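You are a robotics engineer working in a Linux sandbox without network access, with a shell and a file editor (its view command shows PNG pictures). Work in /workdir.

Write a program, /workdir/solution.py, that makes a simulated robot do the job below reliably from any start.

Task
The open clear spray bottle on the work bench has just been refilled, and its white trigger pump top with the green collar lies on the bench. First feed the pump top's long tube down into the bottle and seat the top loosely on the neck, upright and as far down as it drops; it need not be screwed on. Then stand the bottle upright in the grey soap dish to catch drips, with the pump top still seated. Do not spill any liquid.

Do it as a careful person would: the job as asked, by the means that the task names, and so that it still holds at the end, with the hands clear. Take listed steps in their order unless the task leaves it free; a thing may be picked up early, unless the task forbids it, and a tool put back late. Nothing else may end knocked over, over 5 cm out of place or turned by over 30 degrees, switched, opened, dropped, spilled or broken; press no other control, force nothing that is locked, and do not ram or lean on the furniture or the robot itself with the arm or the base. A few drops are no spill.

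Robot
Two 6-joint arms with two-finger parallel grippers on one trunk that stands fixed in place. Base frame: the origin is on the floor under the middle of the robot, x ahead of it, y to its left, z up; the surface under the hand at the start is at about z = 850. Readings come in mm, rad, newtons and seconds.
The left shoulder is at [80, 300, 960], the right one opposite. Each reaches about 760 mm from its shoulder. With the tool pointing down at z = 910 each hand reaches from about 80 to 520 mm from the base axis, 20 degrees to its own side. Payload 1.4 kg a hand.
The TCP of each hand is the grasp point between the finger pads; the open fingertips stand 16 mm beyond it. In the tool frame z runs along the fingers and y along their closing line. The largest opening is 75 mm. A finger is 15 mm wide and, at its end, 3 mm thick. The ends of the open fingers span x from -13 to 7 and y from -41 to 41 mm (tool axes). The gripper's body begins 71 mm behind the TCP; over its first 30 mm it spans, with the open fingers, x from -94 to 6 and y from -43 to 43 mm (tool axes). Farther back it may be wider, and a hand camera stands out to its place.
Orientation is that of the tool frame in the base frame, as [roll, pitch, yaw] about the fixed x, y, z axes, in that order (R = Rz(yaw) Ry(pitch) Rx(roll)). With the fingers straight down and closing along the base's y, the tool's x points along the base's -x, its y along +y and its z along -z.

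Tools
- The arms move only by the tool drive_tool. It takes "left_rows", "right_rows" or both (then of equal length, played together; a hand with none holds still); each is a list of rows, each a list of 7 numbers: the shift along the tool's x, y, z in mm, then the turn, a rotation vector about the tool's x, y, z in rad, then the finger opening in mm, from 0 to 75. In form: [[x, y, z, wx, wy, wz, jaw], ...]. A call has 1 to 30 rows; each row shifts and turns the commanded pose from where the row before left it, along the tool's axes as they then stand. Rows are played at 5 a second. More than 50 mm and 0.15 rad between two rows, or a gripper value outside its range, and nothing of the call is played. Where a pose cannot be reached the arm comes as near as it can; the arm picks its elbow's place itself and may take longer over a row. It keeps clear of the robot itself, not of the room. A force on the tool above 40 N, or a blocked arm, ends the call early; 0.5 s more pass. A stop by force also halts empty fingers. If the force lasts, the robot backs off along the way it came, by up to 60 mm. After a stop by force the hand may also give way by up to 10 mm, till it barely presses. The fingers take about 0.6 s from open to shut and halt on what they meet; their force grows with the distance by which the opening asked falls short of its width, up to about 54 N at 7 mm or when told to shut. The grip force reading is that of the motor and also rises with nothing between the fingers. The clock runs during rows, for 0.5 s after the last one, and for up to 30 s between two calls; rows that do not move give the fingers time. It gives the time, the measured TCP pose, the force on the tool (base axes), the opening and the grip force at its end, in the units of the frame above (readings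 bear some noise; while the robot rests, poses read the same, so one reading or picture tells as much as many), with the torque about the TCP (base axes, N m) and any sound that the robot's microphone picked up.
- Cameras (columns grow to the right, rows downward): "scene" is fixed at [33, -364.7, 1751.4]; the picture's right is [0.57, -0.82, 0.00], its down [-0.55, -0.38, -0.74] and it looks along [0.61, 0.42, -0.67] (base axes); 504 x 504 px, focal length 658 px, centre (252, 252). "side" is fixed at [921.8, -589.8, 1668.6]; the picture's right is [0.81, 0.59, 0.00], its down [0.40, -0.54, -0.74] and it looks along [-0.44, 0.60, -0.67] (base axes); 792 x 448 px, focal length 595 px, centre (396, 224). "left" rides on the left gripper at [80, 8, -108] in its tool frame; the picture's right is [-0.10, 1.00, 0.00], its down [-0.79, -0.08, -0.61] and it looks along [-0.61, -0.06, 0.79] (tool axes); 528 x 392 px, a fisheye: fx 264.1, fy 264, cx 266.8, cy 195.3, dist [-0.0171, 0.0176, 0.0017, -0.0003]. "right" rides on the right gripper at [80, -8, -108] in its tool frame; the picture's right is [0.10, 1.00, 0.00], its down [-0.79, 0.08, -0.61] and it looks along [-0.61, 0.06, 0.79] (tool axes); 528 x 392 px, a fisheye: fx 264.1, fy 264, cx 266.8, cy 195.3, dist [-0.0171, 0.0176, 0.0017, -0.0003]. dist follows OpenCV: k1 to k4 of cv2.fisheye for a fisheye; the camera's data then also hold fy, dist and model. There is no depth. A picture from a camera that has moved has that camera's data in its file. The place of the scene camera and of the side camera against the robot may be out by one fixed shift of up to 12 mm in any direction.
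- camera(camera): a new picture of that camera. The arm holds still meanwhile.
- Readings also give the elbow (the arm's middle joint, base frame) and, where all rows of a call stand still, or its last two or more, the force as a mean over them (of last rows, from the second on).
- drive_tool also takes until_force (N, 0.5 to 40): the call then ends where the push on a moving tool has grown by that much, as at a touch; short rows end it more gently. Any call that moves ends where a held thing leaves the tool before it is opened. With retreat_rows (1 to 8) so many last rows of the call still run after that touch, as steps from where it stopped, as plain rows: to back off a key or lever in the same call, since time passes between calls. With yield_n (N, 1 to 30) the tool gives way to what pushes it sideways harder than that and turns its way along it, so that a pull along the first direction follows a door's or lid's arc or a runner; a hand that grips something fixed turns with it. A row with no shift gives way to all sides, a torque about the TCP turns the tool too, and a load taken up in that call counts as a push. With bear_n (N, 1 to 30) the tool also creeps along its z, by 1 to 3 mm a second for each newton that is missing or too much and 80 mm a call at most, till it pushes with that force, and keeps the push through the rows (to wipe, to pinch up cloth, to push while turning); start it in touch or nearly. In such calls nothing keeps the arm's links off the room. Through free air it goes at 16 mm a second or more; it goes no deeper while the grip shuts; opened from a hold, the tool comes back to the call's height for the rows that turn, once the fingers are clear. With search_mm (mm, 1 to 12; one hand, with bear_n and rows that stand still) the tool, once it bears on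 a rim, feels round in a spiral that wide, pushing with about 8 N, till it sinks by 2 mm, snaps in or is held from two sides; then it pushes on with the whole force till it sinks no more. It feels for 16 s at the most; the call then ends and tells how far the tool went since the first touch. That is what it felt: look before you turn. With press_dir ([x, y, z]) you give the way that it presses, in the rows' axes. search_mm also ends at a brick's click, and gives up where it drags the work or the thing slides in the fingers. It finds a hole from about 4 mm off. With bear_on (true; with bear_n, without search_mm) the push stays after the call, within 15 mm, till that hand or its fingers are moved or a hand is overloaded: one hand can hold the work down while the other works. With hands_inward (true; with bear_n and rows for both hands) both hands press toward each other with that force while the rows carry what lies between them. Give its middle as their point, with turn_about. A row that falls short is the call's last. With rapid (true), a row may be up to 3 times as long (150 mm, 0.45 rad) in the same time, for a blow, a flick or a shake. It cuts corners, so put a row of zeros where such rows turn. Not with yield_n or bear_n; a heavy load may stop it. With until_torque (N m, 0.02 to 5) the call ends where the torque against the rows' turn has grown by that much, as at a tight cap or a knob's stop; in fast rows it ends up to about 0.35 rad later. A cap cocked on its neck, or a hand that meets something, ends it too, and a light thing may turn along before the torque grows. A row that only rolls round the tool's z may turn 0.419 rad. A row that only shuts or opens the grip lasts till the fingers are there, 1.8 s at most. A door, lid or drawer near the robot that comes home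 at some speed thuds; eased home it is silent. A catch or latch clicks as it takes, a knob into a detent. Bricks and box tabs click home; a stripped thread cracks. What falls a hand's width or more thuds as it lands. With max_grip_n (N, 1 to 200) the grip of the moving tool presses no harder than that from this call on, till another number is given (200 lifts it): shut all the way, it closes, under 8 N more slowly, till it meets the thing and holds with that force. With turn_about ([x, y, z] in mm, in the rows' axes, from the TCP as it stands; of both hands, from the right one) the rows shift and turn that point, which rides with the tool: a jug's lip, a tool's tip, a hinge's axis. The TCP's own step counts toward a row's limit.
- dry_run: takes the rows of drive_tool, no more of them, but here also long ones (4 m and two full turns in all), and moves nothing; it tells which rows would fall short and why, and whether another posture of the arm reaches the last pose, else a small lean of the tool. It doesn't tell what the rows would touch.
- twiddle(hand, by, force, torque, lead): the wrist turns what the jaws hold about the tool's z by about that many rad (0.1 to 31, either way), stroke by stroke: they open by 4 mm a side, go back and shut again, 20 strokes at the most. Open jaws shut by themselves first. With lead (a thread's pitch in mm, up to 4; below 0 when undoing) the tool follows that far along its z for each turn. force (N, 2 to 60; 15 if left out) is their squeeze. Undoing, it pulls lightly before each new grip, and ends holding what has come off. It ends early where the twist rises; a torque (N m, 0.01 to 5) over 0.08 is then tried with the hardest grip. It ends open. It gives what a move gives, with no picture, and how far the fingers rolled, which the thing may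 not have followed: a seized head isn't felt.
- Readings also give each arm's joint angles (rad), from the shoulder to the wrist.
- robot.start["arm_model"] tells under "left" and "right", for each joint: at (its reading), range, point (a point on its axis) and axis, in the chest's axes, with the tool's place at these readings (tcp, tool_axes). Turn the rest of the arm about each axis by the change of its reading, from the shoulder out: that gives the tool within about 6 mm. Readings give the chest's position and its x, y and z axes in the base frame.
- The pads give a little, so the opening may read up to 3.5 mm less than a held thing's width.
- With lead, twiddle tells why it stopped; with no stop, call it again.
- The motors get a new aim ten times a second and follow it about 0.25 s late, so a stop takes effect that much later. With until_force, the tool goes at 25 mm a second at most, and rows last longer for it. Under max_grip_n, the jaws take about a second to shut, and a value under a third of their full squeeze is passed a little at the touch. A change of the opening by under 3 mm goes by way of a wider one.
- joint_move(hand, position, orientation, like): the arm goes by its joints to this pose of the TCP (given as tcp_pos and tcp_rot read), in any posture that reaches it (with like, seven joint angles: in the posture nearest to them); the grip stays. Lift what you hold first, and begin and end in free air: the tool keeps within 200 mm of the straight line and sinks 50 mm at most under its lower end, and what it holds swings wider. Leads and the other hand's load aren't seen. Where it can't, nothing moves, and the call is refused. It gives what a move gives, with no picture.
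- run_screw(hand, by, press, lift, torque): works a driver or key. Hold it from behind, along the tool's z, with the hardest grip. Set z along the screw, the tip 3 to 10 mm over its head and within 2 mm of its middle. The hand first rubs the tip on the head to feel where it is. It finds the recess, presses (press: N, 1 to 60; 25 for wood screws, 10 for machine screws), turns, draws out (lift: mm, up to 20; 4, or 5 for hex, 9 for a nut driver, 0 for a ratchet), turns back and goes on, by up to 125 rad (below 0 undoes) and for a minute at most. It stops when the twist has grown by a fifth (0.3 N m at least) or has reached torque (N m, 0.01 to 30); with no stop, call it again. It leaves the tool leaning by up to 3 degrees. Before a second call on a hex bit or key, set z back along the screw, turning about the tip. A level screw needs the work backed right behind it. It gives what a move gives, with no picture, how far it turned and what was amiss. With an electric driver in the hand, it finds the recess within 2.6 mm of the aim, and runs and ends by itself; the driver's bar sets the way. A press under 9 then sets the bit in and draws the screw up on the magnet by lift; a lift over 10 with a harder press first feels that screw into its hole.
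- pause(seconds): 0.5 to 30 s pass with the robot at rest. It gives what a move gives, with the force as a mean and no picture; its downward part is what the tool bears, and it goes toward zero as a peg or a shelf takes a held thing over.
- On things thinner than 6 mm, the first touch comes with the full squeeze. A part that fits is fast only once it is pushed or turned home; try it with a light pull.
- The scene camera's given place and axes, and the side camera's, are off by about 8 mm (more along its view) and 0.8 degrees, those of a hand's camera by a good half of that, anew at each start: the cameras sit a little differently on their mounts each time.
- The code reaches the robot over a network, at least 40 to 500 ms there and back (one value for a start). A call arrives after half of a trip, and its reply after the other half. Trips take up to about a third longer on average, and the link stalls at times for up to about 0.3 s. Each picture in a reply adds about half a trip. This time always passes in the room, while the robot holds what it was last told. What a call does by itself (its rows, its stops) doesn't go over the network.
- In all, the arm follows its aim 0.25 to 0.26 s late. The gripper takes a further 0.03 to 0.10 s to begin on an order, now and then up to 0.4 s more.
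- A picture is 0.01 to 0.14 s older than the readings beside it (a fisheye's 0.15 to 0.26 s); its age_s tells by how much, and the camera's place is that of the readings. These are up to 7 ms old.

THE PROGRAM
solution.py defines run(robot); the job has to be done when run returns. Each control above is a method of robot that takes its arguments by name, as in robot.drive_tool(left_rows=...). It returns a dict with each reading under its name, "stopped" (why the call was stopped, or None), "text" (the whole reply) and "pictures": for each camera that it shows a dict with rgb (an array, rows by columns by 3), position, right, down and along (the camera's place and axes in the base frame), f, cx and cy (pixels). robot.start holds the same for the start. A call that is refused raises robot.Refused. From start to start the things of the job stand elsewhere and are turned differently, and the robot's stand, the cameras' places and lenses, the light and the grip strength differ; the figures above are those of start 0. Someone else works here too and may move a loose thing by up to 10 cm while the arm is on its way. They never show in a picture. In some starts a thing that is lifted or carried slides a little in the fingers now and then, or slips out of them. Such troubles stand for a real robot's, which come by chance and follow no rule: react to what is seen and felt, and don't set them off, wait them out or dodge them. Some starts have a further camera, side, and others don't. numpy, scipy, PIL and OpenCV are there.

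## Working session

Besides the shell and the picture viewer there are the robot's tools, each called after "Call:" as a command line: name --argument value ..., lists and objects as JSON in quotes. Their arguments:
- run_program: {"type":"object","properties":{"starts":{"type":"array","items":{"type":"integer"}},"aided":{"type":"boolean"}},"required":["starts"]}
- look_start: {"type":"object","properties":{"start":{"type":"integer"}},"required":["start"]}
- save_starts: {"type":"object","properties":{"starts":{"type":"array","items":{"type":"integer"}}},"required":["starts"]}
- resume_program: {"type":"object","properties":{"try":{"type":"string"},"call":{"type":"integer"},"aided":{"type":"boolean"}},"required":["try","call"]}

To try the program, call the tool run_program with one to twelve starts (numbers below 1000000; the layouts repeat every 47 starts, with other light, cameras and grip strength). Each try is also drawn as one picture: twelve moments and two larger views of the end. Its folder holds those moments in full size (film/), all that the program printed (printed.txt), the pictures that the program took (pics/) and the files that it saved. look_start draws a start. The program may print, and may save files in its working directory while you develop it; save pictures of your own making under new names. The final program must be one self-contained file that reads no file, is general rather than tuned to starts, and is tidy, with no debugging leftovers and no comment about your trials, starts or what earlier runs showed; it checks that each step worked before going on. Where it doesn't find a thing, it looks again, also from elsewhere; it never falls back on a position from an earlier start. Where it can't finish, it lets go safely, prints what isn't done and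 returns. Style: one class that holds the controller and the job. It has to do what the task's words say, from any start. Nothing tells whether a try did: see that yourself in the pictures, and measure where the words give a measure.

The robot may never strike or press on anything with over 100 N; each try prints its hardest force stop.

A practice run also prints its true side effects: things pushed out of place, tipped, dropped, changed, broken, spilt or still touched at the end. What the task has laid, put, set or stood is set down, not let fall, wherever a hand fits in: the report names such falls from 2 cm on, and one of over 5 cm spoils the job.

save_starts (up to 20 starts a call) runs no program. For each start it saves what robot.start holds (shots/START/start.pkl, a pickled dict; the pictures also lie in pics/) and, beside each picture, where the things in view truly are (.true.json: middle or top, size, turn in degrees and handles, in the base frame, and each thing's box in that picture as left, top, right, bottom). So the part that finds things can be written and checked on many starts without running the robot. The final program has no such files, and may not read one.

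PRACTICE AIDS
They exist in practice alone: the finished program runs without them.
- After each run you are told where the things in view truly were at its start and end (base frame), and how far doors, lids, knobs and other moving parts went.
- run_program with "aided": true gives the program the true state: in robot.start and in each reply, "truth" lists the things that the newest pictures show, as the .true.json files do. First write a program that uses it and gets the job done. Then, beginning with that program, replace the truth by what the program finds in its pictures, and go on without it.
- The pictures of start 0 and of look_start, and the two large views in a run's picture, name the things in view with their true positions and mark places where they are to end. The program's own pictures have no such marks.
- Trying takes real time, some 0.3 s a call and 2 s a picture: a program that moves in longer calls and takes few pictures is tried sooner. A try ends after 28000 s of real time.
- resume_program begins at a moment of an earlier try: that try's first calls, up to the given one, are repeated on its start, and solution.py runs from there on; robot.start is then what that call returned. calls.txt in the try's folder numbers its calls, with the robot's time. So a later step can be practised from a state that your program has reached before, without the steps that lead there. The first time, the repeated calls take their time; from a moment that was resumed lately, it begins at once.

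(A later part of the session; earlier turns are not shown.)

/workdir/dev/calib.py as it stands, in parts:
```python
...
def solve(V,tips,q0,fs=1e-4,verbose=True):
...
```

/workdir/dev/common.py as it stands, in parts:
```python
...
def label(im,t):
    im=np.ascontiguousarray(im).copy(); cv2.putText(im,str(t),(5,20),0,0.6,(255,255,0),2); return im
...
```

```bash
cd /workdir/dev; mkdir -p parts; cat > parts/10_head.py <<'E'
"""Seat a trigger pump top on its spray bottle, then stand the bottle in the soap dish.

Poses are 4 x 4 matrices in the base frame, in mm. A "read" pose is what the motors
report; all other poses are true ones, corrected by a calibration from the hand cameras.
"""
import cv2
import numpy as np
from scipy import ndimage
from scipy.spatial.transform import Rotation

BENCH = 850.0
UP = np.array([0.0, 0.0, 1.0])
SIDE = {"left": 1.0, "right": -1.0}
OTHER = {"left": "right", "right": "left"}

# The arm: links from the shoulder out, the wrist in the tool frame, and the joints' ranges.
LINKS = np.array([264.0, 252.3, 74.0])
WRIST = np.array([-44.0, 0.0, -166.4])
JOINT_LOW = np.array([-1.6, -1.53, 0.2, -1.29, -1.53, -2.06])
JOINT_HIGH = np.array([1.6, 2.05, 2.8, 1.77, 1.53, 2.06])
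FINGERTIPS = np.array([[6.2, -39.2, 16.0], [6.2, 39.2, 16.0]])
OPEN = 75.0

# Places of the right camera, mirrored for the left: position, heading, pitch and roll.
CALIBRATION_LOOKS = [
    ((220, -440, 1100), 20, 42, 0), ((200, -430, 1250), 5, 40, -40),
    ((170, -300, 1270), 20, 34, 0), ((250, -250, 1300), 15, 25, 50),
    ((260, -170, 1200), 25, 45, 40), ((230, -130, 1080), -15, 35, 0),
    ((220, -220, 1130), 10, 35, -50), ((240, -135, 1170), 0, 58, 0),
    ((230, -270, 1185), 20, 60, 0)]
E
cat > parts/20_arm.py <<'E'


class SprayBottleJob:
    """The controller and the job."""

    def __init__(self, robot):
        self.robot = robot
        self.reading = robot.start
        self.command = {hand: self.read_pose(hand) for hand in SIDE}
        self.jaw = {hand: OPEN for hand in SIDE}
        self.start_joints = {hand: self.joints(hand, self.read_pose(hand)) for hand in SIDE}
        self.joint_error = {hand: np.zeros(6) for hand in SIDE}
        self.base_error = {hand: np.zeros(3) for hand in SIDE}
        self.mount_error = {hand: np.eye(4) for hand in SIDE}
        self.unblocked = {}
        self.random = np.random.default_rng(0)

    # ---------------------------------------------------------------- geometry

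    @staticmethod
    def frame(position=(0, 0, 0), turn=(0, 0, 0)):
        """The pose with this position and rotation vector."""
        pose = np.eye(4)
        pose[:3, :3] = cv2.Rodrigues(np.array(turn, float))[0]
        pose[:3, 3] = position
        return pose

    @staticmethod
    def aimed(position, heading, pitch, roll=0.0):
        """A tool pose whose fingers point along a heading, pitched down and rolled (degrees)."""
        pose = np.eye(4)
        pose[:3, :3] = Rotation.from_euler("ZYZ", [heading, 90 + pitch, roll], True).as_matrix()
        pose[:3, 3] = position
        return pose

    @staticmethod
    def shifted(pose, shift):
        pose = pose.copy()
        pose[:3, 3] += shift
        return pose

    @staticmethod
    def placed(pose, points):
        return np.asarray(points, float) @ pose[:3, :3].T + pose[:3, 3]

    @staticmethod
    def turn_of(pose):
        return Rotation.from_matrix(pose[:3, :3]).as_rotvec()

    @staticmethod
    def heading_of(vector):
        return np.degrees(np.arctan2(vector[1], vector[0]))

    def apart(self, a, b):
        """The distance and the angle between two poses."""
        step = np.linalg.inv(a) @ b
        return np.linalg.norm(step[:3, 3]), np.linalg.norm(self.turn_of(step))

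    # -------------------------------------------------------------- kinematics

    @staticmethod
    def arm_root(hand):
        return np.array([60.0, 300.0 * SIDE[hand], 960.0])

    def joints(self, hand, read):
        """Joint angles of a read pose; out of reach, the elbow comes out straight."""
        wrist = self.placed(read, WRIST) - self.arm_root(hand)
        swing = np.arctan2(wrist[1], wrist[0])
        axes = self.frame(turn=(0, 0, -swing)) @ read
        lean = (np.arctan2(axes[0, 2], axes[2, 2]) + 1) % (2 * np.pi) - 1
        upper, fore, last = LINKS
        out = np.hypot(wrist[0], wrist[1]) - 20 - last * np.sin(lean)
        rise = wrist[2] - last * np.cos(lean)
        cosine = np.clip((out**2 + rise**2 - upper**2 - fore**2) / (2 * upper * fore), -1, 1)
        elbow = np.arccos(cosine)
        shoulder = np.arctan2(out, rise) - np.arctan2(fore * np.sin(elbow), upper + fore * cosine)
        return np.array([swing, shoulder, elbow, lean - shoulder - elbow,
                         np.arcsin(np.clip(axes[1, 2], -1, 1)), np.arctan2(axes[1, 0], axes[1, 1])])

    def arm_points(self, hand, joints):
        """The elbow, the joint after it and the wrist."""
        leans = np.cumsum(joints[1:4])
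        out = 20 + np.cumsum(LINKS * np.sin(leans))
        return self.arm_root(hand) + np.column_stack(
            [out * np.cos(joints[0]), out * np.sin(joints[0]), np.cumsum(LINKS * np.cos(leans))])

    def forward(self, hand, joints):
        """The read pose of these joint angles."""
        pose = (self.frame(self.arm_points(hand, joints)[2], (0, 0, joints[0]))
                @ self.frame(turn=(0, joints[1:4].sum(), 0))
                @ self.frame(turn=(-joints[4], 0, 0)) @ self.frame(turn=(0, 0, joints[5])))
        return self.shifted(pose, -pose[:3, :3] @ WRIST)

    def pose_at(self, hand, joints):
        """The true pose at these read joint angles."""
        return self.shifted(self.forward(hand, joints + self.joint_error[hand]),
                            self.base_error[hand])

    def joints_for(self, hand, pose):
        """The read joint angles at which the tool truly has this pose."""
        return (self.joints(hand, self.shifted(pose, -self.base_error[hand]))
                - self.joint_error[hand])

    def slack(self, hand, *poses):
        """How far the tightest joint stays from its end; negative if a pose is out of reach."""
        joints = np.array([self.joints_for(hand, pose) for pose in poses])
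        return np.minimum(joints - JOINT_LOW, JOINT_HIGH - joints).min()

    def read_pose(self, hand):
        turn = Rotation.from_euler("xyz", self.reading[hand + "_tcp_rot"]).as_rotvec()
        return self.frame(self.reading[hand + "_tcp_pos"], turn)

    def pose(self, hand):
        return self.pose_at(hand, self.joints(hand, self.read_pose(hand)))

    def gap(self, hand):
        return self.reading[hand + "_finger_gap"]

    def bearing(self, hand, point):
        return self.heading_of(np.asarray(point[:2]) - self.arm_root(hand)[:2])

    def eye_pose(self, hand, eye, heading, pitch, roll=0.0):
        """The tool pose that puts the hand's camera at this place."""
        return self.aimed(eye, heading, pitch, roll) @ self.frame((-80, -8 * SIDE[hand], 108))

    def mirrored_look(self, hand, look):
        (x, y, z), heading, pitch, roll = look
        sign = -SIDE[hand]
        return self.eye_pose(hand, (x, sign * y, z), sign * heading, pitch, sign * roll)

    # ------------------------------------------------------------------ motion

    def line(self, start, end, step, turn):
        """Poses along a straight line, at most so many mm and rad apart."""
        distance, angle = self.apart(start, end)
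        count = int(max(distance / step, angle / turn)) + 1
        whole_turn = self.turn_of(np.linalg.inv(start) @ end)
        return [self.shifted(start @ self.frame(turn=whole_turn * part),
                             (end[:3, 3] - start[:3, 3]) * part)
                for part in np.arange(1, count + 1) / count]

    def arc(self, hand, start, end, step=45.0, turn=0.14):
        """Read poses along a straight line between two sets of joint angles."""
        probes = [self.forward(hand, joints) for joints in np.linspace(start, end, 13)]
        distance, angle = np.max([self.apart(a, b) for a, b in zip(probes, probes[1:])], axis=0)
        count = int(12 * max(distance / step, angle / turn)) + 1
        return [self.forward(hand, joints) for joints in np.linspace(start, end, count + 1)[1:]]

    def drive(self, paths, rest=1, **options):
        """Play read poses for one or both hands. Returns why it ended early, or None."""
        count = max(len(path) for path in paths.values()) + rest
        for first in range(0, count, 30):
            rows = {hand + "_rows": [] for hand in paths}
            for hand, path in paths.items():
                for index in range(first, min(first + 30, count)):
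                    pose = path[index] if index < len(path) else self.command[hand]
                    step = np.linalg.inv(self.command[hand]) @ pose
                    row = [*step[:3, 3], *self.turn_of(step), self.jaw[hand]]
                    rows[hand + "_rows"].append([float(value) for value in row])
                    self.command[hand] = pose
            self.reading = self.robot.drive_tool(**rows, **options)
            trouble = self.reading["stopped"]
            if not trouble and "out of reach" in self.reading["text"]:
                trouble = "out of reach"
            for hand in paths:
                distance, angle = self.apart(self.command[hand], self.read_pose(hand))
                if trouble or distance > 30 or angle > 0.12:
                    self.command[hand] = self.read_pose(hand)
            if trouble:
                return trouble
        return None

    def slide(self, hand, goal, step=15.0, turn=0.06, **options):
        """Go straight to a pose, allowing for how far the soft joints now trail their command."""
        lag = self.joints(hand, self.command[hand]) - self.joints(hand, self.read_pose(hand))
        joints = np.clip(self.joints_for(hand, goal) + lag, JOINT_LOW, JOINT_HIGH)
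        path = self.line(self.command[hand], self.forward(hand, joints), step, turn)
        return self.drive({hand: path}, **options)

    def settle(self, hand, goal, within=1.5, step=15.0, tries=4):
        """Go straight to a pose and correct until the tool is there."""
        for _ in range(tries):
            self.slide(hand, goal, step)
            distance, angle = self.apart(self.pose(hand), goal)
            if distance < within and angle < 0.015:
                return

    def set_jaw(self, hand, opening, **options):
        self.jaw[hand] = float(opening)
        self.drive({hand: []}, rest=2, **options)

    # ----------------------------------------------------------------- cameras

    def look(self, hand):
        """A new picture of a hand's camera, with the camera's true pose."""
        view = dict(self.robot.camera(camera=hand)["pictures"][hand])
        axes = Rotation.from_matrix(np.column_stack([view["right"], view["down"], view["along"]]))
        read = self.read_pose(hand)
        view.update(hand=hand, joints=self.joints(hand, read), gap=self.gap(hand),
                    mount=np.linalg.inv(read) @ self.frame(view["position"], axes.as_rotvec()))
        view["pose"] = self.camera_pose(view)
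        return view

    def look_with_both(self, look):
        self.drive({hand: self.arc(hand, self.joints(hand, self.command[hand]),
                                   self.joints_for(hand, self.mirrored_look(hand, look)))
                    for hand in SIDE})
        return [self.look(hand) for hand in SIDE]

    def camera_pose(self, view, play=0.0):
        hand = view["hand"]
        return self.pose_at(hand, view["joints"] + play) @ view["mount"] @ self.mount_error[hand]

    @staticmethod
    def stretch(view, angle):
        return 1 + sum(k * angle ** (2 * i + 2) for i, k in enumerate(view["dist"]))

    def project(self, view, points):
        """Pixels of points in a fisheye picture."""
        local = (np.asarray(points, float) - view["pose"][:3, 3]) @ view["pose"][:3, :3]
        radius = np.hypot(local[..., 0], local[..., 1]) + 1e-9
        angle = np.arctan2(radius, local[..., 2])
        scale = (angle * self.stretch(view, np.minimum(angle, 1.5)) / radius)[..., None]
        return local[..., :2] * scale * [view["f"], view["fy"]] + [view["cx"], view["cy"]]

    # ------------------------------------------------------------- calibration

    def find_gripper(self, views):
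        """Mask the gripper, which is dark in all of a hand's pictures, and return its tips."""
        stack = np.array([cv2.GaussianBlur(view["rgb"].max(2).astype(np.float32), (0, 0), 0.6)
                          for view in views])
        steady = np.median(stack / np.percentile(stack, 70, axis=(1, 2), keepdims=True), axis=0)
        view = views[0]
        dark = cv2.morphologyEx(np.uint8(steady < 0.6), cv2.MORPH_CLOSE, np.ones((15, 15)))
        self.unblocked[view["hand"]] = 1 - cv2.dilate(dark, np.ones((7, 7)))
        tips = []
        for guess in self.project({**view, "pose": view["mount"]}, FINGERTIPS):
            left, top = guess.astype(int) - 25
            patch = cv2.resize(steady[top:top + 60, left:left + 50], None, fx=4, fy=4,
                               interpolation=cv2.INTER_CUBIC)
            labels, _ = ndimage.label(patch < np.percentile(patch, [3, 70]).mean())
            rows, columns = np.nonzero(labels == 1 + np.bincount(labels.ravel())[1:].argmax())
            apex = columns[rows <= rows.min() + 5].mean()
            tips.append([left + (apex + 0.5) / 4 - 0.5, top + rows.min() / 4 - 0.5])
        return np.array(tips)

    def features(self, view):
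        """Rays (camera axes) and descriptors of keypoints, found in an upright panorama."""
        def direction(column, row):
            around, up = column / 330 - 1.5, row / 330 - 1.3
            return np.stack([np.cos(up) * np.cos(around), np.cos(up) * np.sin(around),
                             np.sin(up)], axis=-1)

        rays = direction(*np.meshgrid(np.arange(990), np.arange(660)))
        pixels = self.project(view, view["pose"][:3, 3] + rays).astype(np.float32)
        grey = cv2.GaussianBlur(view["rgb"].mean(2), (0, 0), 0.7)
        grey = np.uint8(np.clip(grey * 140 / np.percentile(grey, 70), 0, 255))
        panorama = cv2.remap(grey, pixels, None, cv2.INTER_CUBIC, borderMode=cv2.BORDER_REPLICATE)
        mask = cv2.remap(self.unblocked[view["hand"]], pixels, None, cv2.INTER_NEAREST)
        sift = cv2.SIFT_create(nfeatures=900, contrastThreshold=0.015, enable_precise_upscale=True)
        found = sift.detect(panorama, cv2.erode(mask, np.ones((13, 13))))
        upright = {key.pt: cv2.KeyPoint(*key.pt, key.size, 0, key.response, key.octave)
                   for key in found if key.size < 14}
        keys, descriptors = sift.compute(panorama, list(upright.values()))
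        if len(keys) < 2:
            return np.zeros((2, 3)), np.zeros((2, 128))
        rays = direction(*np.array([key.pt for key in keys]).T) @ view["pose"][:3, :3]
        return rays, np.sqrt(descriptors / descriptors.sum(1, keepdims=True))

    def match_features(self, views):
        """For each match between two pictures: their two indices and the two rays."""
        features = [self.features(view) for view in views]
        pairs, rays = [], []
        for i, (rays_i, descriptors_i) in enumerate(features):
            for j, (rays_j, descriptors_j) in enumerate(features[:i]):
                distance = np.sqrt(np.maximum(2 - 2 * descriptors_i @ descriptors_j.T, 0))
                partner, ranked = distance.argmin(1), np.sort(distance, axis=1)
                good = ((distance.argmin(0)[partner] == np.arange(len(partner)))
                        & (ranked[:, 0] < np.minimum(0.75 * ranked[:, 1], 0.35)))
                pairs += [(i, j)] * good.sum()
                rays += zip(rays_i[good], rays_j[partner[good]])
        return np.array(pairs), np.array(rays)

    def set_errors(self, errors):
        """Adopt joint offsets and camera mount errors. The TCP reads true at the start pose."""
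        for hand, values in zip(SIDE, errors.reshape(2, 12)):
            start = self.start_joints[hand]
            self.joint_error[hand] = values[:6]
            self.mount_error[hand] = self.frame(values[6:9], values[9:])
            self.base_error[hand] = (self.forward(hand, start)
                                     - self.forward(hand, start + values[:6]))[:3, 3]

    def calibrate(self, views):
        """Find the errors with which rays to the same features meet and the fingertips fit."""
        own = {hand: [view for view in views if view["hand"] == hand] for hand in SIDE}
        tips = {hand: self.find_gripper(own[hand]) for hand in SIDE}
        pairs, rays = self.match_features(views)
        count = len(pairs)
        arm = np.r_[np.radians([0.2, 0.2, 0.2, 3, 3, 3]), 3, 3, 6, np.radians([0.4, 0.4, 0.4])]
        play = np.radians([0.12, 0.06, 0.06, 0.06, 0.06, 0.06])
        spread = np.r_[arm, arm, np.tile(play, len(views))]

        def misfit(scaled):
            errors = scaled * spread
            self.set_errors(errors[:24])
            poses = np.array([self.camera_pose(view, wobble) for view, wobble
                              in zip(views, errors[24:].reshape(-1, 6))])[pairs]
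            world = np.einsum("nkij,nkj->nki", poses[..., :3, :3], rays)
            normals = np.cross((poses[:, 1, :3, 3] - poses[:, 0, :3, 3])[:, None], world)
            skew = (normals[:, 0] * world[:, 1]).sum(1) / np.linalg.norm(normals, axis=(1, 2))
            parts = [skew * views[0]["f"]]
            for hand, (view, *_) in own.items():
                mounted = {**view, "pose": view["mount"] @ self.mount_error[hand]}
                parts.append((self.project(mounted, FINGERTIPS) - tips[hand]).ravel())
            return np.concatenate(parts)

        scaled, unit = np.zeros(len(spread)), np.eye(len(spread))
        for tolerance in (15, 6, 3, 1.5, 0.8, 0.5, 0.5):
            residual = misfit(scaled)
            slope = np.column_stack([misfit(scaled + 0.01 * axis) - residual for axis in unit]) * 100
            step = np.zeros(len(spread))
            for _ in range(5):
                trust = 1 / (1 + ((residual + slope @ step)[:count] / tolerance) ** 2)
                weighted = slope.T * np.r_[trust / max(tolerance, 0.7) ** 2, np.full(8, 11.0)]
                step = -np.linalg.solve(weighted @ slope + unit, weighted @ residual + scaled)
            scaled += step
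        agreeing = (np.abs(misfit(scaled)[:count]) < 1).sum()
        for view, wobble in zip(views, (scaled * spread)[24:].reshape(-1, 6)):
            view["pose"] = self.camera_pose(view, wobble)
        return agreeing
E
cat > devwrap.py <<'E'


import pickle as _pickle, sys as _sys, traceback as _tb
np.set_printoptions(suppress=True, linewidth=200, precision=1)
class Proxy:
    def __init__(s, r):
        s._r = r; s.start = r.start; s.Refused = r.Refused; s.log = [('start', {}, r.start)]; s.t = {}; s._up(r.start); s.f = open('dbg.txt', 'w')
    def _up(s, o):
        s.t.update({a['name']: a for a in o.get('truth') or []})
    def note(s, *a): print(len(s.log) - 1, *a, file=s.f, flush=True)
    def __getattr__(s, n):
        def f(**k):
            o = getattr(s._r, n)(**k); s.log.append((n, k, o)); s._up(o)
            ex = [l for l in o['text'].split('\n') if not l.startswith(('left_', 'right_', 'chest', 'clock', 'right joints', 'left joints', 'taken'))]
            if ex or o.get('stopped'): s.note('   !!', o.get('stopped'), ex)
            return o
        return f
    def top(s):
        t = s.t; x = np.array(t['spray nozzle']['axis']); y = np.array(t['trigger']['axis'])
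        loc = np.array([[0, 0, 0], [40.6, 0, 120.3], [29.9, 0, 112.2], [47.6, 0, 120.3]])
        w = np.array([t['spray head']['centre'], t['spray nozzle']['pivot'], t['trigger']['pivot'], t['spray nozzle']['centre']])
        R = Rotation.align_vectors(np.vstack([w - w.mean(0), 100 * x, 100 * y]), np.vstack([loc - loc.mean(0), [100, 0, 0], [0, 100, 0]]))[0]
        return SprayBottleJob.frame(w.mean(0) + R.apply([-4, 0, 83] - loc.mean(0)), R.as_rotvec())
    def save(s): _pickle.dump(s.log, open('log.pkl', 'wb'))
def run(robot):
    r = Proxy(robot)
    try: main(r)
    except Exception: r.note(_tb.format_exc()); raise
    finally: r.save()
E
cat > e4.py <<'E'
def main(r):
    j = SprayBottleJob(r); F = j.frame; inv = np.linalg.inv
    def go(h, T): j.drive({h: j.arc(h, j.joints(h, j.command[h]), j.joints_for(h, T))}); r.note('go', h, j.slack(h, T), j.apart(j.pose(h), T))
    j.drive({h: j.line(j.command[h], j.shifted(j.command[h], (-40, 0, 100)), 40, .1) for h in SIDE}, rest=0)
    V = sum([j.look_with_both(l) for l in CALIBRATION_LOOKS], [])
    r.note('cal', j.calibrate(V), {h: np.degrees(j.joint_error[h]) for h in SIDE})
    B = np.array(r.t['spray bottle']['centre']); B[2] = BENCH; D = np.array(r.t['soap dish']['centre'])
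    for hd, pt in ((-45, 50), (5, 50)):
        go('left', j.aimed(D, hd, pt + 10) @ F((-50, 0, -90))); j.look('left')
    for hd, pt, back, z in ((-65, 25, 140, 120), (-25, 25, 140, 120)):
        go('left', j.aimed(B + z * UP, hd, pt) @ F((0, 0, -back))); j.look('left')
    go('left', j.mirrored_look('left', CALIBRATION_LOOKS[-1]))
    top = r.top(); G = top @ F(turn=(0, np.pi / 2, 0)) @ F((0, 0, 8))
    go('right', G @ F((0, 0, -80))); j.look('right')
    j.settle('right', G); r.note('grasp', j.apart(j.pose('right'), G)); j.look('right')
    j.set_jaw('right', 0); j.slide('right', G @ F((0, 0, -70))); j.look('right')
    r.note('in hand', (inv(j.pose('right')) @ r.top())[:3].ravel())
    hd = j.bearing('right', B)
    go('right', j.aimed((380, -300, 1250), hd, 30, 40))
    go('right', j.aimed((400, -250, 1335), hd, 0))
    j.settle('right', j.aimed(B + 485 * UP, hd + 10, 0))
    go('left', j.eye_pose('left', B + 215 * UP - 200 * np.array([np.cos(-1.1), np.sin(-1.1), 0]), -63, 12)); j.look('left'); j.look('right')
    held = inv(j.pose('right')) @ r.top(); r.note('in hand', held[:3].ravel())
    def at(z, dx=0, dy=0): return F(B + z * UP, (0, 0, np.radians(hd + 10))) @ F((dx, dy, 0)) @ inv(held)
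    def rep(n): b = r.t['spray bottle']; r.note(n, 'top', r.top()[:3, 3] - B, r.top()[:3, 2] * 57, 'tool', (j.pose('right') @ held)[:3, 3] - B, 'bottle', b['centre'] - B, b['tilt'], 'F', j.reading['right_force'])
    for z, dx in ((466, -5), (440, -4), (350, -1), (280, 0), (255, 0)):
        j.settle('right', at(z, dx), 1.0); rep(z); j.look('left'); j.look('right')
    for dx, dy in ((0, 0), (2, 0), (-2, 0), (0, 2), (0, -2), (4, 0), (0, -4), (0, 0)):
        B = np.array(r.t['spray bottle']['centre']); B[2] = BENCH
        j.settle('right', at(255, dx, dy), 0.7, tries=6); rep(('above', dx, dy))
        for z in (249, 243, 236, 230, 226):
            j.slide('right', at(z, dx, dy), 4); rep(z)
            if (j.pose('right') @ held)[2, 3] - BENCH > z + 8: break
        j.look('left'); j.look('right')
    j.set_jaw('right', 50); rep('open'); j.look('left'); j.look('right')
    j.slide('right', j.pose('right') @ F((0, 0, -90))); rep('back'); j.set_jaw('right', 75); j.look('left'); j.look('right')
    go('right', j.mirrored_look('right', CALIBRATION_LOOKS[-1]))
    G = j.aimed(B + 180 * UP, -55, 10) @ F((0, 0, 5))
    go('left', G @ F((0, 0, -80))); j.look('left'); j.settle('left', G); j.look('left'); j.set_jaw('left', 0); rep('grip'); r.note(j.gap('left'))
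    j.slide('left', j.shifted(G, 40 * UP), 8); rep('lift'); r.note(j.pose('left')[:3, 3] - G[:3, 3]); j.look('left'); j.look('right')
    P = j.aimed([D[0], D[1], BENCH + 220], -55, 10) @ F((0, 0, 5))
    j.settle('left', P); B = np.array([D[0], D[1], BENCH]); rep('over'); j.look('left'); j.look('right')
    for z in (20, 28, 31, 34, 37):
        j.slide('left', j.shifted(P, -z * UP), 5); rep('down'); r.note(j.pose('left')[:3, 3] - P[:3, 3], j.reading['left_force'])
    j.set_jaw('left', 75); rep('open'); j.slide('left', j.pose('left') @ F((0, 0, -120))); rep('back'); j.look('left'); j.look('right')
E
cat parts/10* parts/20* e4.py devwrap.py > ../solution.py
```

```text
(no output)
```

Call:
run_program --starts '[41,88]' --aided true

```text
start 41: the program ran to its end; ended at 194 s after 191 calls; force stops 0; side effects: none; picture: runs/007_start41/film.png
truly, at the start (base frame, mm): spray head middle [449.0, -194.0, 883.0], turned -91.0 degrees; spray bottle middle [531.0, -138.0, 969.0], turned -69.0 degrees; soap dish middle [587.0, 108.0, 862.0], turned -78.0 degrees; trigger middle [448.0, -287.0, 868.0], turned to -0.0 degrees (shut 0.0, open 19.0); spray nozzle middle [448.0, -321.0, 859.0], turned to 90.0 degrees (shut 0.0, open 90.0); left bench drawer middle [471.0, 307.0, 712.0], slid to 0.0 (shut 0.0, open 340.0); scouring sponge middle [600.0, 350.0, 865.0]; middle bench drawer middle [471.0, -220.0, 712.0], slid to 0.0 (shut 0.0, open 340.0); bar of soap middle [760.0, 310.0, 865.0], turned -75.0 degrees; nail brush middle [760.0, 450.0, 867.0], turned -70.0 degrees; measuring jug middle [690.0, -510.0, 922.0], turned -120.0 degrees
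truly, at the end (base frame, mm): spray head middle [552.0, 141.0, 1010.0], turned 39.0 degrees; spray bottle middle [562.0, 137.0, 978.0], turned -58.0 degrees; soap dish middle [602.0, 150.0, 862.0], turned -76.0 degrees; trigger middle [548.0, 171.0, 1100.0], turned to -0.0 degrees (shut 0.0, open 19.0); spray nozzle middle [549.0, 184.0, 1133.0], turned to 90.0 degrees (shut 0.0, open 90.0); scouring sponge middle [600.0, 350.0, 865.0]; bar of soap middle [760.0, 310.0, 865.0], turned -75.0 degrees; funnel middle [800.0, 70.0, 912.0], turned -90.0 degrees; left bench drawer middle [471.0, 307.0, 712.0], slid to 0.0 (shut 0.0, open 340.0); nail brush middle [760.0, 450.0, 867.0], turned -70.0 degrees; soap dispenser pump middle [920.0, 340.0, 1008.0], slid to -0.0 (shut 0.0, open 13.0); soap dispenser middle [920.0, 330.0, 918.0], turned -90.0 degrees
truly, parts that move: trigger turns from 0 (shut) to 19 (open) degrees: -0 at the start, -0 to -0 on the way, -0 at the end; spray nozzle turns from 0 (shut) to 90 (open) degrees: 90 at the start, 90 to 90 on the way, 90 at the end; left bench drawer slides from 0 (shut) to 340 (open) mm: 0 at the start, 0 to 0 on the way, 0 at the end; middle bench drawer slides from 0 (shut) to 340 (open) mm: 0 at the start, 0 to 0 on the way, 0 at the end; utility room light switch turns from -7 (shut) to 7 (open) degrees: 7 at the start, 7 to 7 on the way, 7 at the end; soap dispenser pump slides from 0 (shut) to 13 (open) mm: -0 at the start, -0 to -0 on the way, -0 at the end; shower gel bottle flip lid turns from 0 (shut) to 150 (open) degrees: -0 at the start, -0 to -0 on the way, -0 at the end

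start 88: the program ran to its end; ended at 194 s after 192 calls; force stops 0; side effects: none; picture: runs/007_start88/film.png
truly, at the start (base frame, mm): spray head middle [449.0, -194.0, 883.0], turned -91.0 degrees; spray bottle middle [531.0, -138.0, 969.0], turned -69.0 degrees; soap dish middle [587.0, 108.0, 862.0], turned -78.0 degrees; trigger middle [448.0, -287.0, 868.0], turned to -0.0 degrees (shut 0.0, open 19.0); spray nozzle middle [448.0, -321.0, 859.0], turned to 90.0 degrees (shut 0.0, open 90.0); left bench drawer middle [471.0, 307.0, 712.0], slid to 0.0 (shut 0.0, open 340.0); scouring sponge middle [600.0, 350.0, 865.0]; middle bench drawer middle [471.0, -220.0, 712.0], slid to 0.0 (shut 0.0, open 340.0); bar of soap middle [760.0, 310.0, 865.0], turned -75.0 degrees; nail brush middle [760.0, 450.0, 867.0], turned -70.0 degrees; measuring jug middle [690.0, -510.0, 922.0], turned -120.0 degrees
truly, at the end (base frame, mm): spray head middle [590.0, 105.0, 1013.0], turned 30.0 degrees; spray bottle middle [590.0, 104.0, 978.0], turned -69.0 degrees; soap dish middle [587.0, 108.0, 862.0], turned -78.0 degrees; trigger middle [618.0, 121.0, 1102.0], turned to -0.0 degrees (shut 0.0, open 19.0); spray nozzle middle [631.0, 129.0, 1134.0], turned to 90.0 degrees (shut 0.0, open 90.0); scouring sponge middle [600.0, 350.0, 865.0]; bar of soap middle [760.0, 310.0, 865.0], turned -75.0 degrees; funnel middle [800.0, 70.0, 912.0], turned -90.0 degrees; left bench drawer middle [471.0, 307.0, 712.0], slid to 0.0 (shut 0.0, open 340.0); nail brush middle [760.0, 450.0, 867.0], turned -70.0 degrees; soap dispenser pump middle [920.0, 340.0, 1008.0], slid to -0.0 (shut 0.0, open 13.0); middle bench drawer middle [471.0, -220.0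, 712.0], slid to 0.0 (shut 0.0, open 340.0); soap dispenser middle [920.0, 330.0, 918.0], turned -90.0 degrees
truly, parts that move: trigger turns from 0 (shut) to 19 (open) degrees: -0 at the start, -0 to -0 on the way, -0 at the end; spray nozzle turns from 0 (shut) to 90 (open) degrees: 90 at the start, 90 to 90 on the way, 90 at the end; left bench drawer slides from 0 (shut) to 340 (open) mm: 0 at the start, 0 to 0 on the way, 0 at the end; middle bench drawer slides from 0 (shut) to 340 (open) mm: 0 at the start, 0 to 0 on the way, 0 at the end; utility room light switch turns from -7 (shut) to 7 (open) degrees: 7 at the start, 7 to 7 on the way, 7 at the end; soap dispenser pump slides from 0 (shut) to 13 (open) mm: -0 at the start, -0 to -0 on the way, -0 at the end; shower gel bottle flip lid turns from 0 (shut) to 150 (open) degrees: -0 at the start, -0 to -0 on the way, -0 at the end
```

```bash
cd /workdir; cat runs/007_start41/dbg.txt | sed 's/np.float64//g' | cut -c1-170
```

```text
28 cal 1489 {'left': array([-0. ,  0.5,  0. ,  1.2, -0.5,  2.1]), 'right': array([ 0.1, -0.1,  0.1, -3.8,  0. ,  1.1])}
29 go left -0.12276114125457152 ((4.453410830634038), (0.016054034981864994))
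31 go left -0.1620069803157013 ((2.637139935329545), (0.007420963633389328))
33 go left 0.9887637822187366 ((6.808080406441912), (0.01648182012601517))
35 go left 0.6409222568459432 ((5.189816902711614), (0.014977265494486037))
37 go left 0.16847280367989814 ((4.631126167372743), (0.007928763972563875))
38 go right -0.0015090251132701127 ((3.135336542883192), (0.01478016394184456))
43 grasp ((2.2516712393194895), (0.0061331948331897045))
47 in hand [  0.   -0.   -1.   -0.9   0.    1.   -0.   -0.5   1.   -0.    0.  -10. ]
48 go right 0.2930667398780811 ((5.779415223064525), (0.02854039058434534))
49 go right 0.9761527347563834 ((2.9697834796101272), (0.020280188193875774))
54 go left 1.0121508645331099 ((7.947597745427789), (0.01569682394364492))
56 in hand [  0.   -0.   -1.   -0.6   0.    1.   -0.    2.6   1.   -0.    0.  -12.8]
60 466 top [ -4.7  -3.6 466.5] [-0.2  0.3 57. ] tool [ -4.9  -2.7 466.9] bottle [  0.   0. 119.] 0 F [0.3, -0.4, -2.0]
65 440 top [ -3.9  -1.9 439.3] [-0.4 -0.2 57. ] tool [ -3.6  -2.4 439.7] bottle [  0.   0. 119.] 0 F [1.7, 1.7, 1.4]
68 350 top [ -0.2  -1.8 349.4] [-0.2  0.  57. ] tool [ -0.1  -0.7 349.7] bottle [  0.   0. 119.] 0 F [3.6, 0.2, 3.1]
72 280 top [  0.6  -1.3 280.5] [-0.  -0.2 57. ] tool [  0.4   0.2 280.8] bottle [  0.   0. 119.] 0 F [0.1, -0.2, 0.9]
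77 255 top [  0.1  -1.3 255.1] [-0.7 -0.3 57. ] tool [ -0.2   0.1 255.8] bottle [  0.   0. 119.] 0 F [-1.2, -0.4, 1.0]
80 ('above', 0, 0) top [ -0.1  -1.3 255.2] [-0.5 -0.3 57. ] tool [ -0.1  -0.  255.1] bottle [  0.   0. 119.] 0 F [-2.6, -1.0, -0.5]
81 249 top [  0.9  -1.  253. ] [-0.5 -0.2 57. ] tool [  0.9   1.  252.9] bottle [  0.   0. 119.] 0 F [0.1, -1.0, 2.4]
82 243 top [  0.8  -0.5 253. ] [-1.8 -0.4 57. ] tool [  1.   -0.3 252.8] bottle [  0.   0. 119.] 0 F [-0.2, 0.1, 2.2]
90 ('above', 2, 0) top [  2.3  -0.3 252.9] [ 0.4  0.3 57. ] tool [  1.7   1.5 252.9] bottle [  0.   0. 119.] 0 F [2.5, 0.1, -2.3]
91 249 top [  1.9  -1.  253.3] [-0.6  0.1 57. ] tool [  1.5   0.8 252.7] bottle [  0.   0. 119.] 0 F [1.8, -0.5, 1.9]
92 243 top [  1.5  -1.3 253.1] [-1.6 -0.3 57. ] tool [  1.1   0.6 252.6] bottle [  0.   0. 119.] 0 F [-1.0, 0.1, 2.3]
100 ('above', -2, 0) top [ -2.7  -1.3 251.2] [ 0.5  0.3 57. ] tool [ -2.3  -1.5 251.4] bottle [  0.   0. 119.] 0 F [2.4, 1.1, 2.6]
101 249 top [ -3.2  -1.6 250.4] [-0.3  0.1 57. ] tool [ -3.1  -1.  250.5] bottle [  0.   0. 119.] 0 F [1.8, 1.0, 1.8]
102 243 top [ -2.1  -1.3 247.2] [-0.5 -0.3 57. ] tool [ -1.8  -0.9 246.7] bottle [  0.   0. 119.] 0 F [0.2, -0.3, 2.1]
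103 236 top [ -2.4  -1.  236.5] [-0.  -0.1 57. ] tool [ -1.9  -0.7 236.3] bottle [  1.   0. 119.] 0 F [-0.3, -0.1, 2.5]
104 230 top [ -2.5  -1.2 236.8] [ 0.  -0.1 57. ] tool [ -2.1  -0.8 236.1] bottle [  1.   1. 119.] 0 F [-0.8, 1.0, 2.7]
105 226 top [ -2.5  -1.2 236.8] [ 0.  -0.1 57. ] tool [ -1.5  -0.8 235.6] bottle [  1.   1. 119.] 0 F [0.4, -0.3, 5.6]
113 ('above', 0, 2) top [ -1.6   0.6 255.4] [ 2.   1.1 57. ] tool [ -1.7   1.9 256. ] bottle [ -2.   0. 138.] 2 F [0.9, 0.2, -1.9]
114 249 top [ -1.    0.9 258.9] [ 0.3  0.7 57. ] tool [ -0.9   1.8 259.3] bottle [  1.   1. 141.] 1 F [0.1, 0.4, -0.4]
121 ('above', 0, -2) top [  1.2  -1.4 254.6] [ 1.9  1.1 57. ] tool [  1.6  -1.9 255.2] bottle [  1.  -2. 137.] 2 F [-2.0, 0.0, -1.9]
122 249 top [  1.2  -1.8 252.5] [ 1.3  0.8 57. ] tool [  1.8  -1.8 252.9] bottle [  1.  -2. 135.] 2 F [0.1, 0.8, -0.3]
123 243 top [  1.2  -1.8 240.6] [ 1.6  0.8 57. ] tool [  1.8  -1.7 240.9] bottle [  1.  -2. 123.] 2 F [-1.8, 0.9, -1.1]
124 236 top [  0.7  -3.1 237.3] [ 1.5  0.7 57. ] tool [  0.9  -2.2 237.7] bottle [  1.  -3. 120.] 2 F [-0.7, 0.9, 0.4]
125 230 top [  1.3  -3.1 237.3] [ 0.6  0.8 57. ] tool [  1.2  -1.5 237.3] bottle [  3.  -3. 119.] 1 F [-1.0, -1.2, 0.7]
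126 226 top [  1.8  -2.6 237.4] [-0.4  0.3 57. ] tool [  2.4  -1.9 236.9] bottle [  6.  -2. 119.] 1 F [1.0, 1.2, 2.9]
134 ('above', 4, 0) top [  3.7   1.6 254.6] [ 1.5  0.9 57. ] tool [  3.5   2.1 255.5] bottle [  3.   1. 137.] 2 F [1.9, 0.3, -3.7]
135 249 top [  4.    1.6 258.4] [ 0.5  1.  57. ] tool [  4.1   2.  258.8] bottle [  6.   2. 140.] 1 F [2.5, 1.2, -1.7]
143 ('above', 0, -4) top [  2.7  -4.4 255.1] [ 1.5  0.9 57. ] tool [  3.3  -3.8 255.3] bottle [  3.  -5. 137.] 2 F [0.7, 0.3, -2.1]
144 249 top [  2.   -4.4 253.2] [ 1.3  0.9 57. ] tool [  2.6  -4.1 253.7] bottle [  3.  -5. 135.] 2 F [-0.8, -0.2, -1.4]
145 243 top [  1.2  -3.8 245. ] [ 1.3  0.8 57. ] tool [  1.4  -3.3 245.3] bottle [  2.  -4. 127.] 2 F [-0.2, 0.1, -0.3]
146 236 top [  2.4  -3.8 237.3] [ 1.4  0.8 57. ] tool [  2.8  -3.  237.7] bottle [  3.  -4. 120.] 2 F [0.3, 0.6, 0.7]
147 230 top [  2.8  -3.6 237.1] [ 0.2  0.8 57. ] tool [  3.1  -2.7 237.1] bottle [  5.  -3. 119.] 1 F [0.9, 0.6, 0.7]
148 226 top [  2.2  -3.7 237.2] [-0.8  0.2 57. ] tool [  2.7  -3.9 236.5] bottle [  6.  -3. 119.] 1 F [-2.6, -0.4, 2.0]
156 ('above', 0, 0) top [ -0.3  -0.4 255.3] [ 1.5  0.9 57. ] tool [ -0.    0.2 256.7] bottle [  0.  -1. 138.] 2 F [0.1, 0.1, -3.5]
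157 249 top [  0.6  -0.1 261.6] [-0.2  0.5 57. ] tool [  1.1   0.  262.2] bottle [  4.   0. 144.] 1 F [1.4, -0.3, -0.1]
160 open top [  2.6  -6.8 236.5] [-0.  0. 57.] tool [  2.6   0.2 273.1] bottle [  6.  -5. 119.] 0 F [1.4, 0.0, -1.3]
163 back top [  2.6  -6.8 236.5] [-0.  0. 57.] tool [-75.8 -41.1 271.1] bottle [  6.  -5. 119.] 0 F [3.8, 1.5, 1.0]
167 go right 0.0876688490088473 ((12.74797218470834), (0.10388370145586813))
168 go left 0.9833488819710616 ((6.085802816771432), (0.009917064622909243))
173 grip top [  1.3  -7.5 236.8] [-0.3 -0.3 57. ] tool [-216.1  -80.9  305.1] bottle [  5.  -5. 119.] 0 F [-0.3, 0.3, -2.7]
173 39.6
174 lift top [  0.4  -8.1 238.7] [ 4.  -3.6 56.7] tool [-216.1  -80.9  305.2] bottle [ -4.   1. 121.] 5 F [0.0, 1.0, -2.3]
174 [-4.   3.2  4.7]
180 over top [ -1.4  -7.8 279.5] [-0.  0. 57.] tool [-252.1 -327.9  305.4] bottle [  2.  -6. 161.] 0 F [-0.2, -1.2, -1.7]
183 down top [ -2.3  -7.6 276.5] [-1.7  0.3 57. ] tool [-252.1 -327.9  305.4] bottle [  5.  -7. 159.] 2 F [-0.1, -1.0, -1.7]
183 [ 0.7 -0.2 -1.9] [1.9, 0.7, 0.3]
184 down top [ -0.2  -8.1 261.1] [-2.   0.4 57. ] tool [-252.1 -327.9  305.4] bottle [  7.  -7. 144.] 2 F [-1.2, -0.5, -1.7]
184 [  2.1  -1.4 -17.9] [-2.5, 0.7, -0.7]
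185 down top [ -1.3  -8.1 261.2] [-2.5  0.6 56.9] tool [-252.1 -328.   305.5] bottle [  7.  -8. 144.] 3 F [-0.2, -0.7, -1.5]
185 [  2.2  -1.5 -18.4] [-1.1, 0.7, 2.2]
186 down top [ -1.8  -8.  261. ] [-3.   1.1 56.9] tool [-252.1 -328.   305.5] bottle [  7.  -8. 144.] 3 F [-0.9, -0.2, -1.0]
186 [  2.   -1.6 -18.9] [1.5, 0.6, 5.1]
187 down top [ -2.1  -8.  261. ] [-3.1  1.1 56.9] tool [-252.2 -328.   305.5] bottle [  7.  -9. 144.] 3 F [-0.2, -0.9, -0.8]
187 [  1.8  -1.7 -20. ] [-0.2, 0.1, 5.9]
188 open top [ 12.4  13.2 259.4] [ 0.5  6.2 56.7] tool [-252.2 -328.   305.6] bottle [ 14.   2. 142.] 6 F [-0.4, 0.5, -1.7]
189 back top [-65.1  39.9 238. ] [-18.4   6.2  53.6] tool [-252.2 -327.9  305.6] bottle [-25.  29. 128.] 20 F [-0.8, 0.1, -0.8]
```

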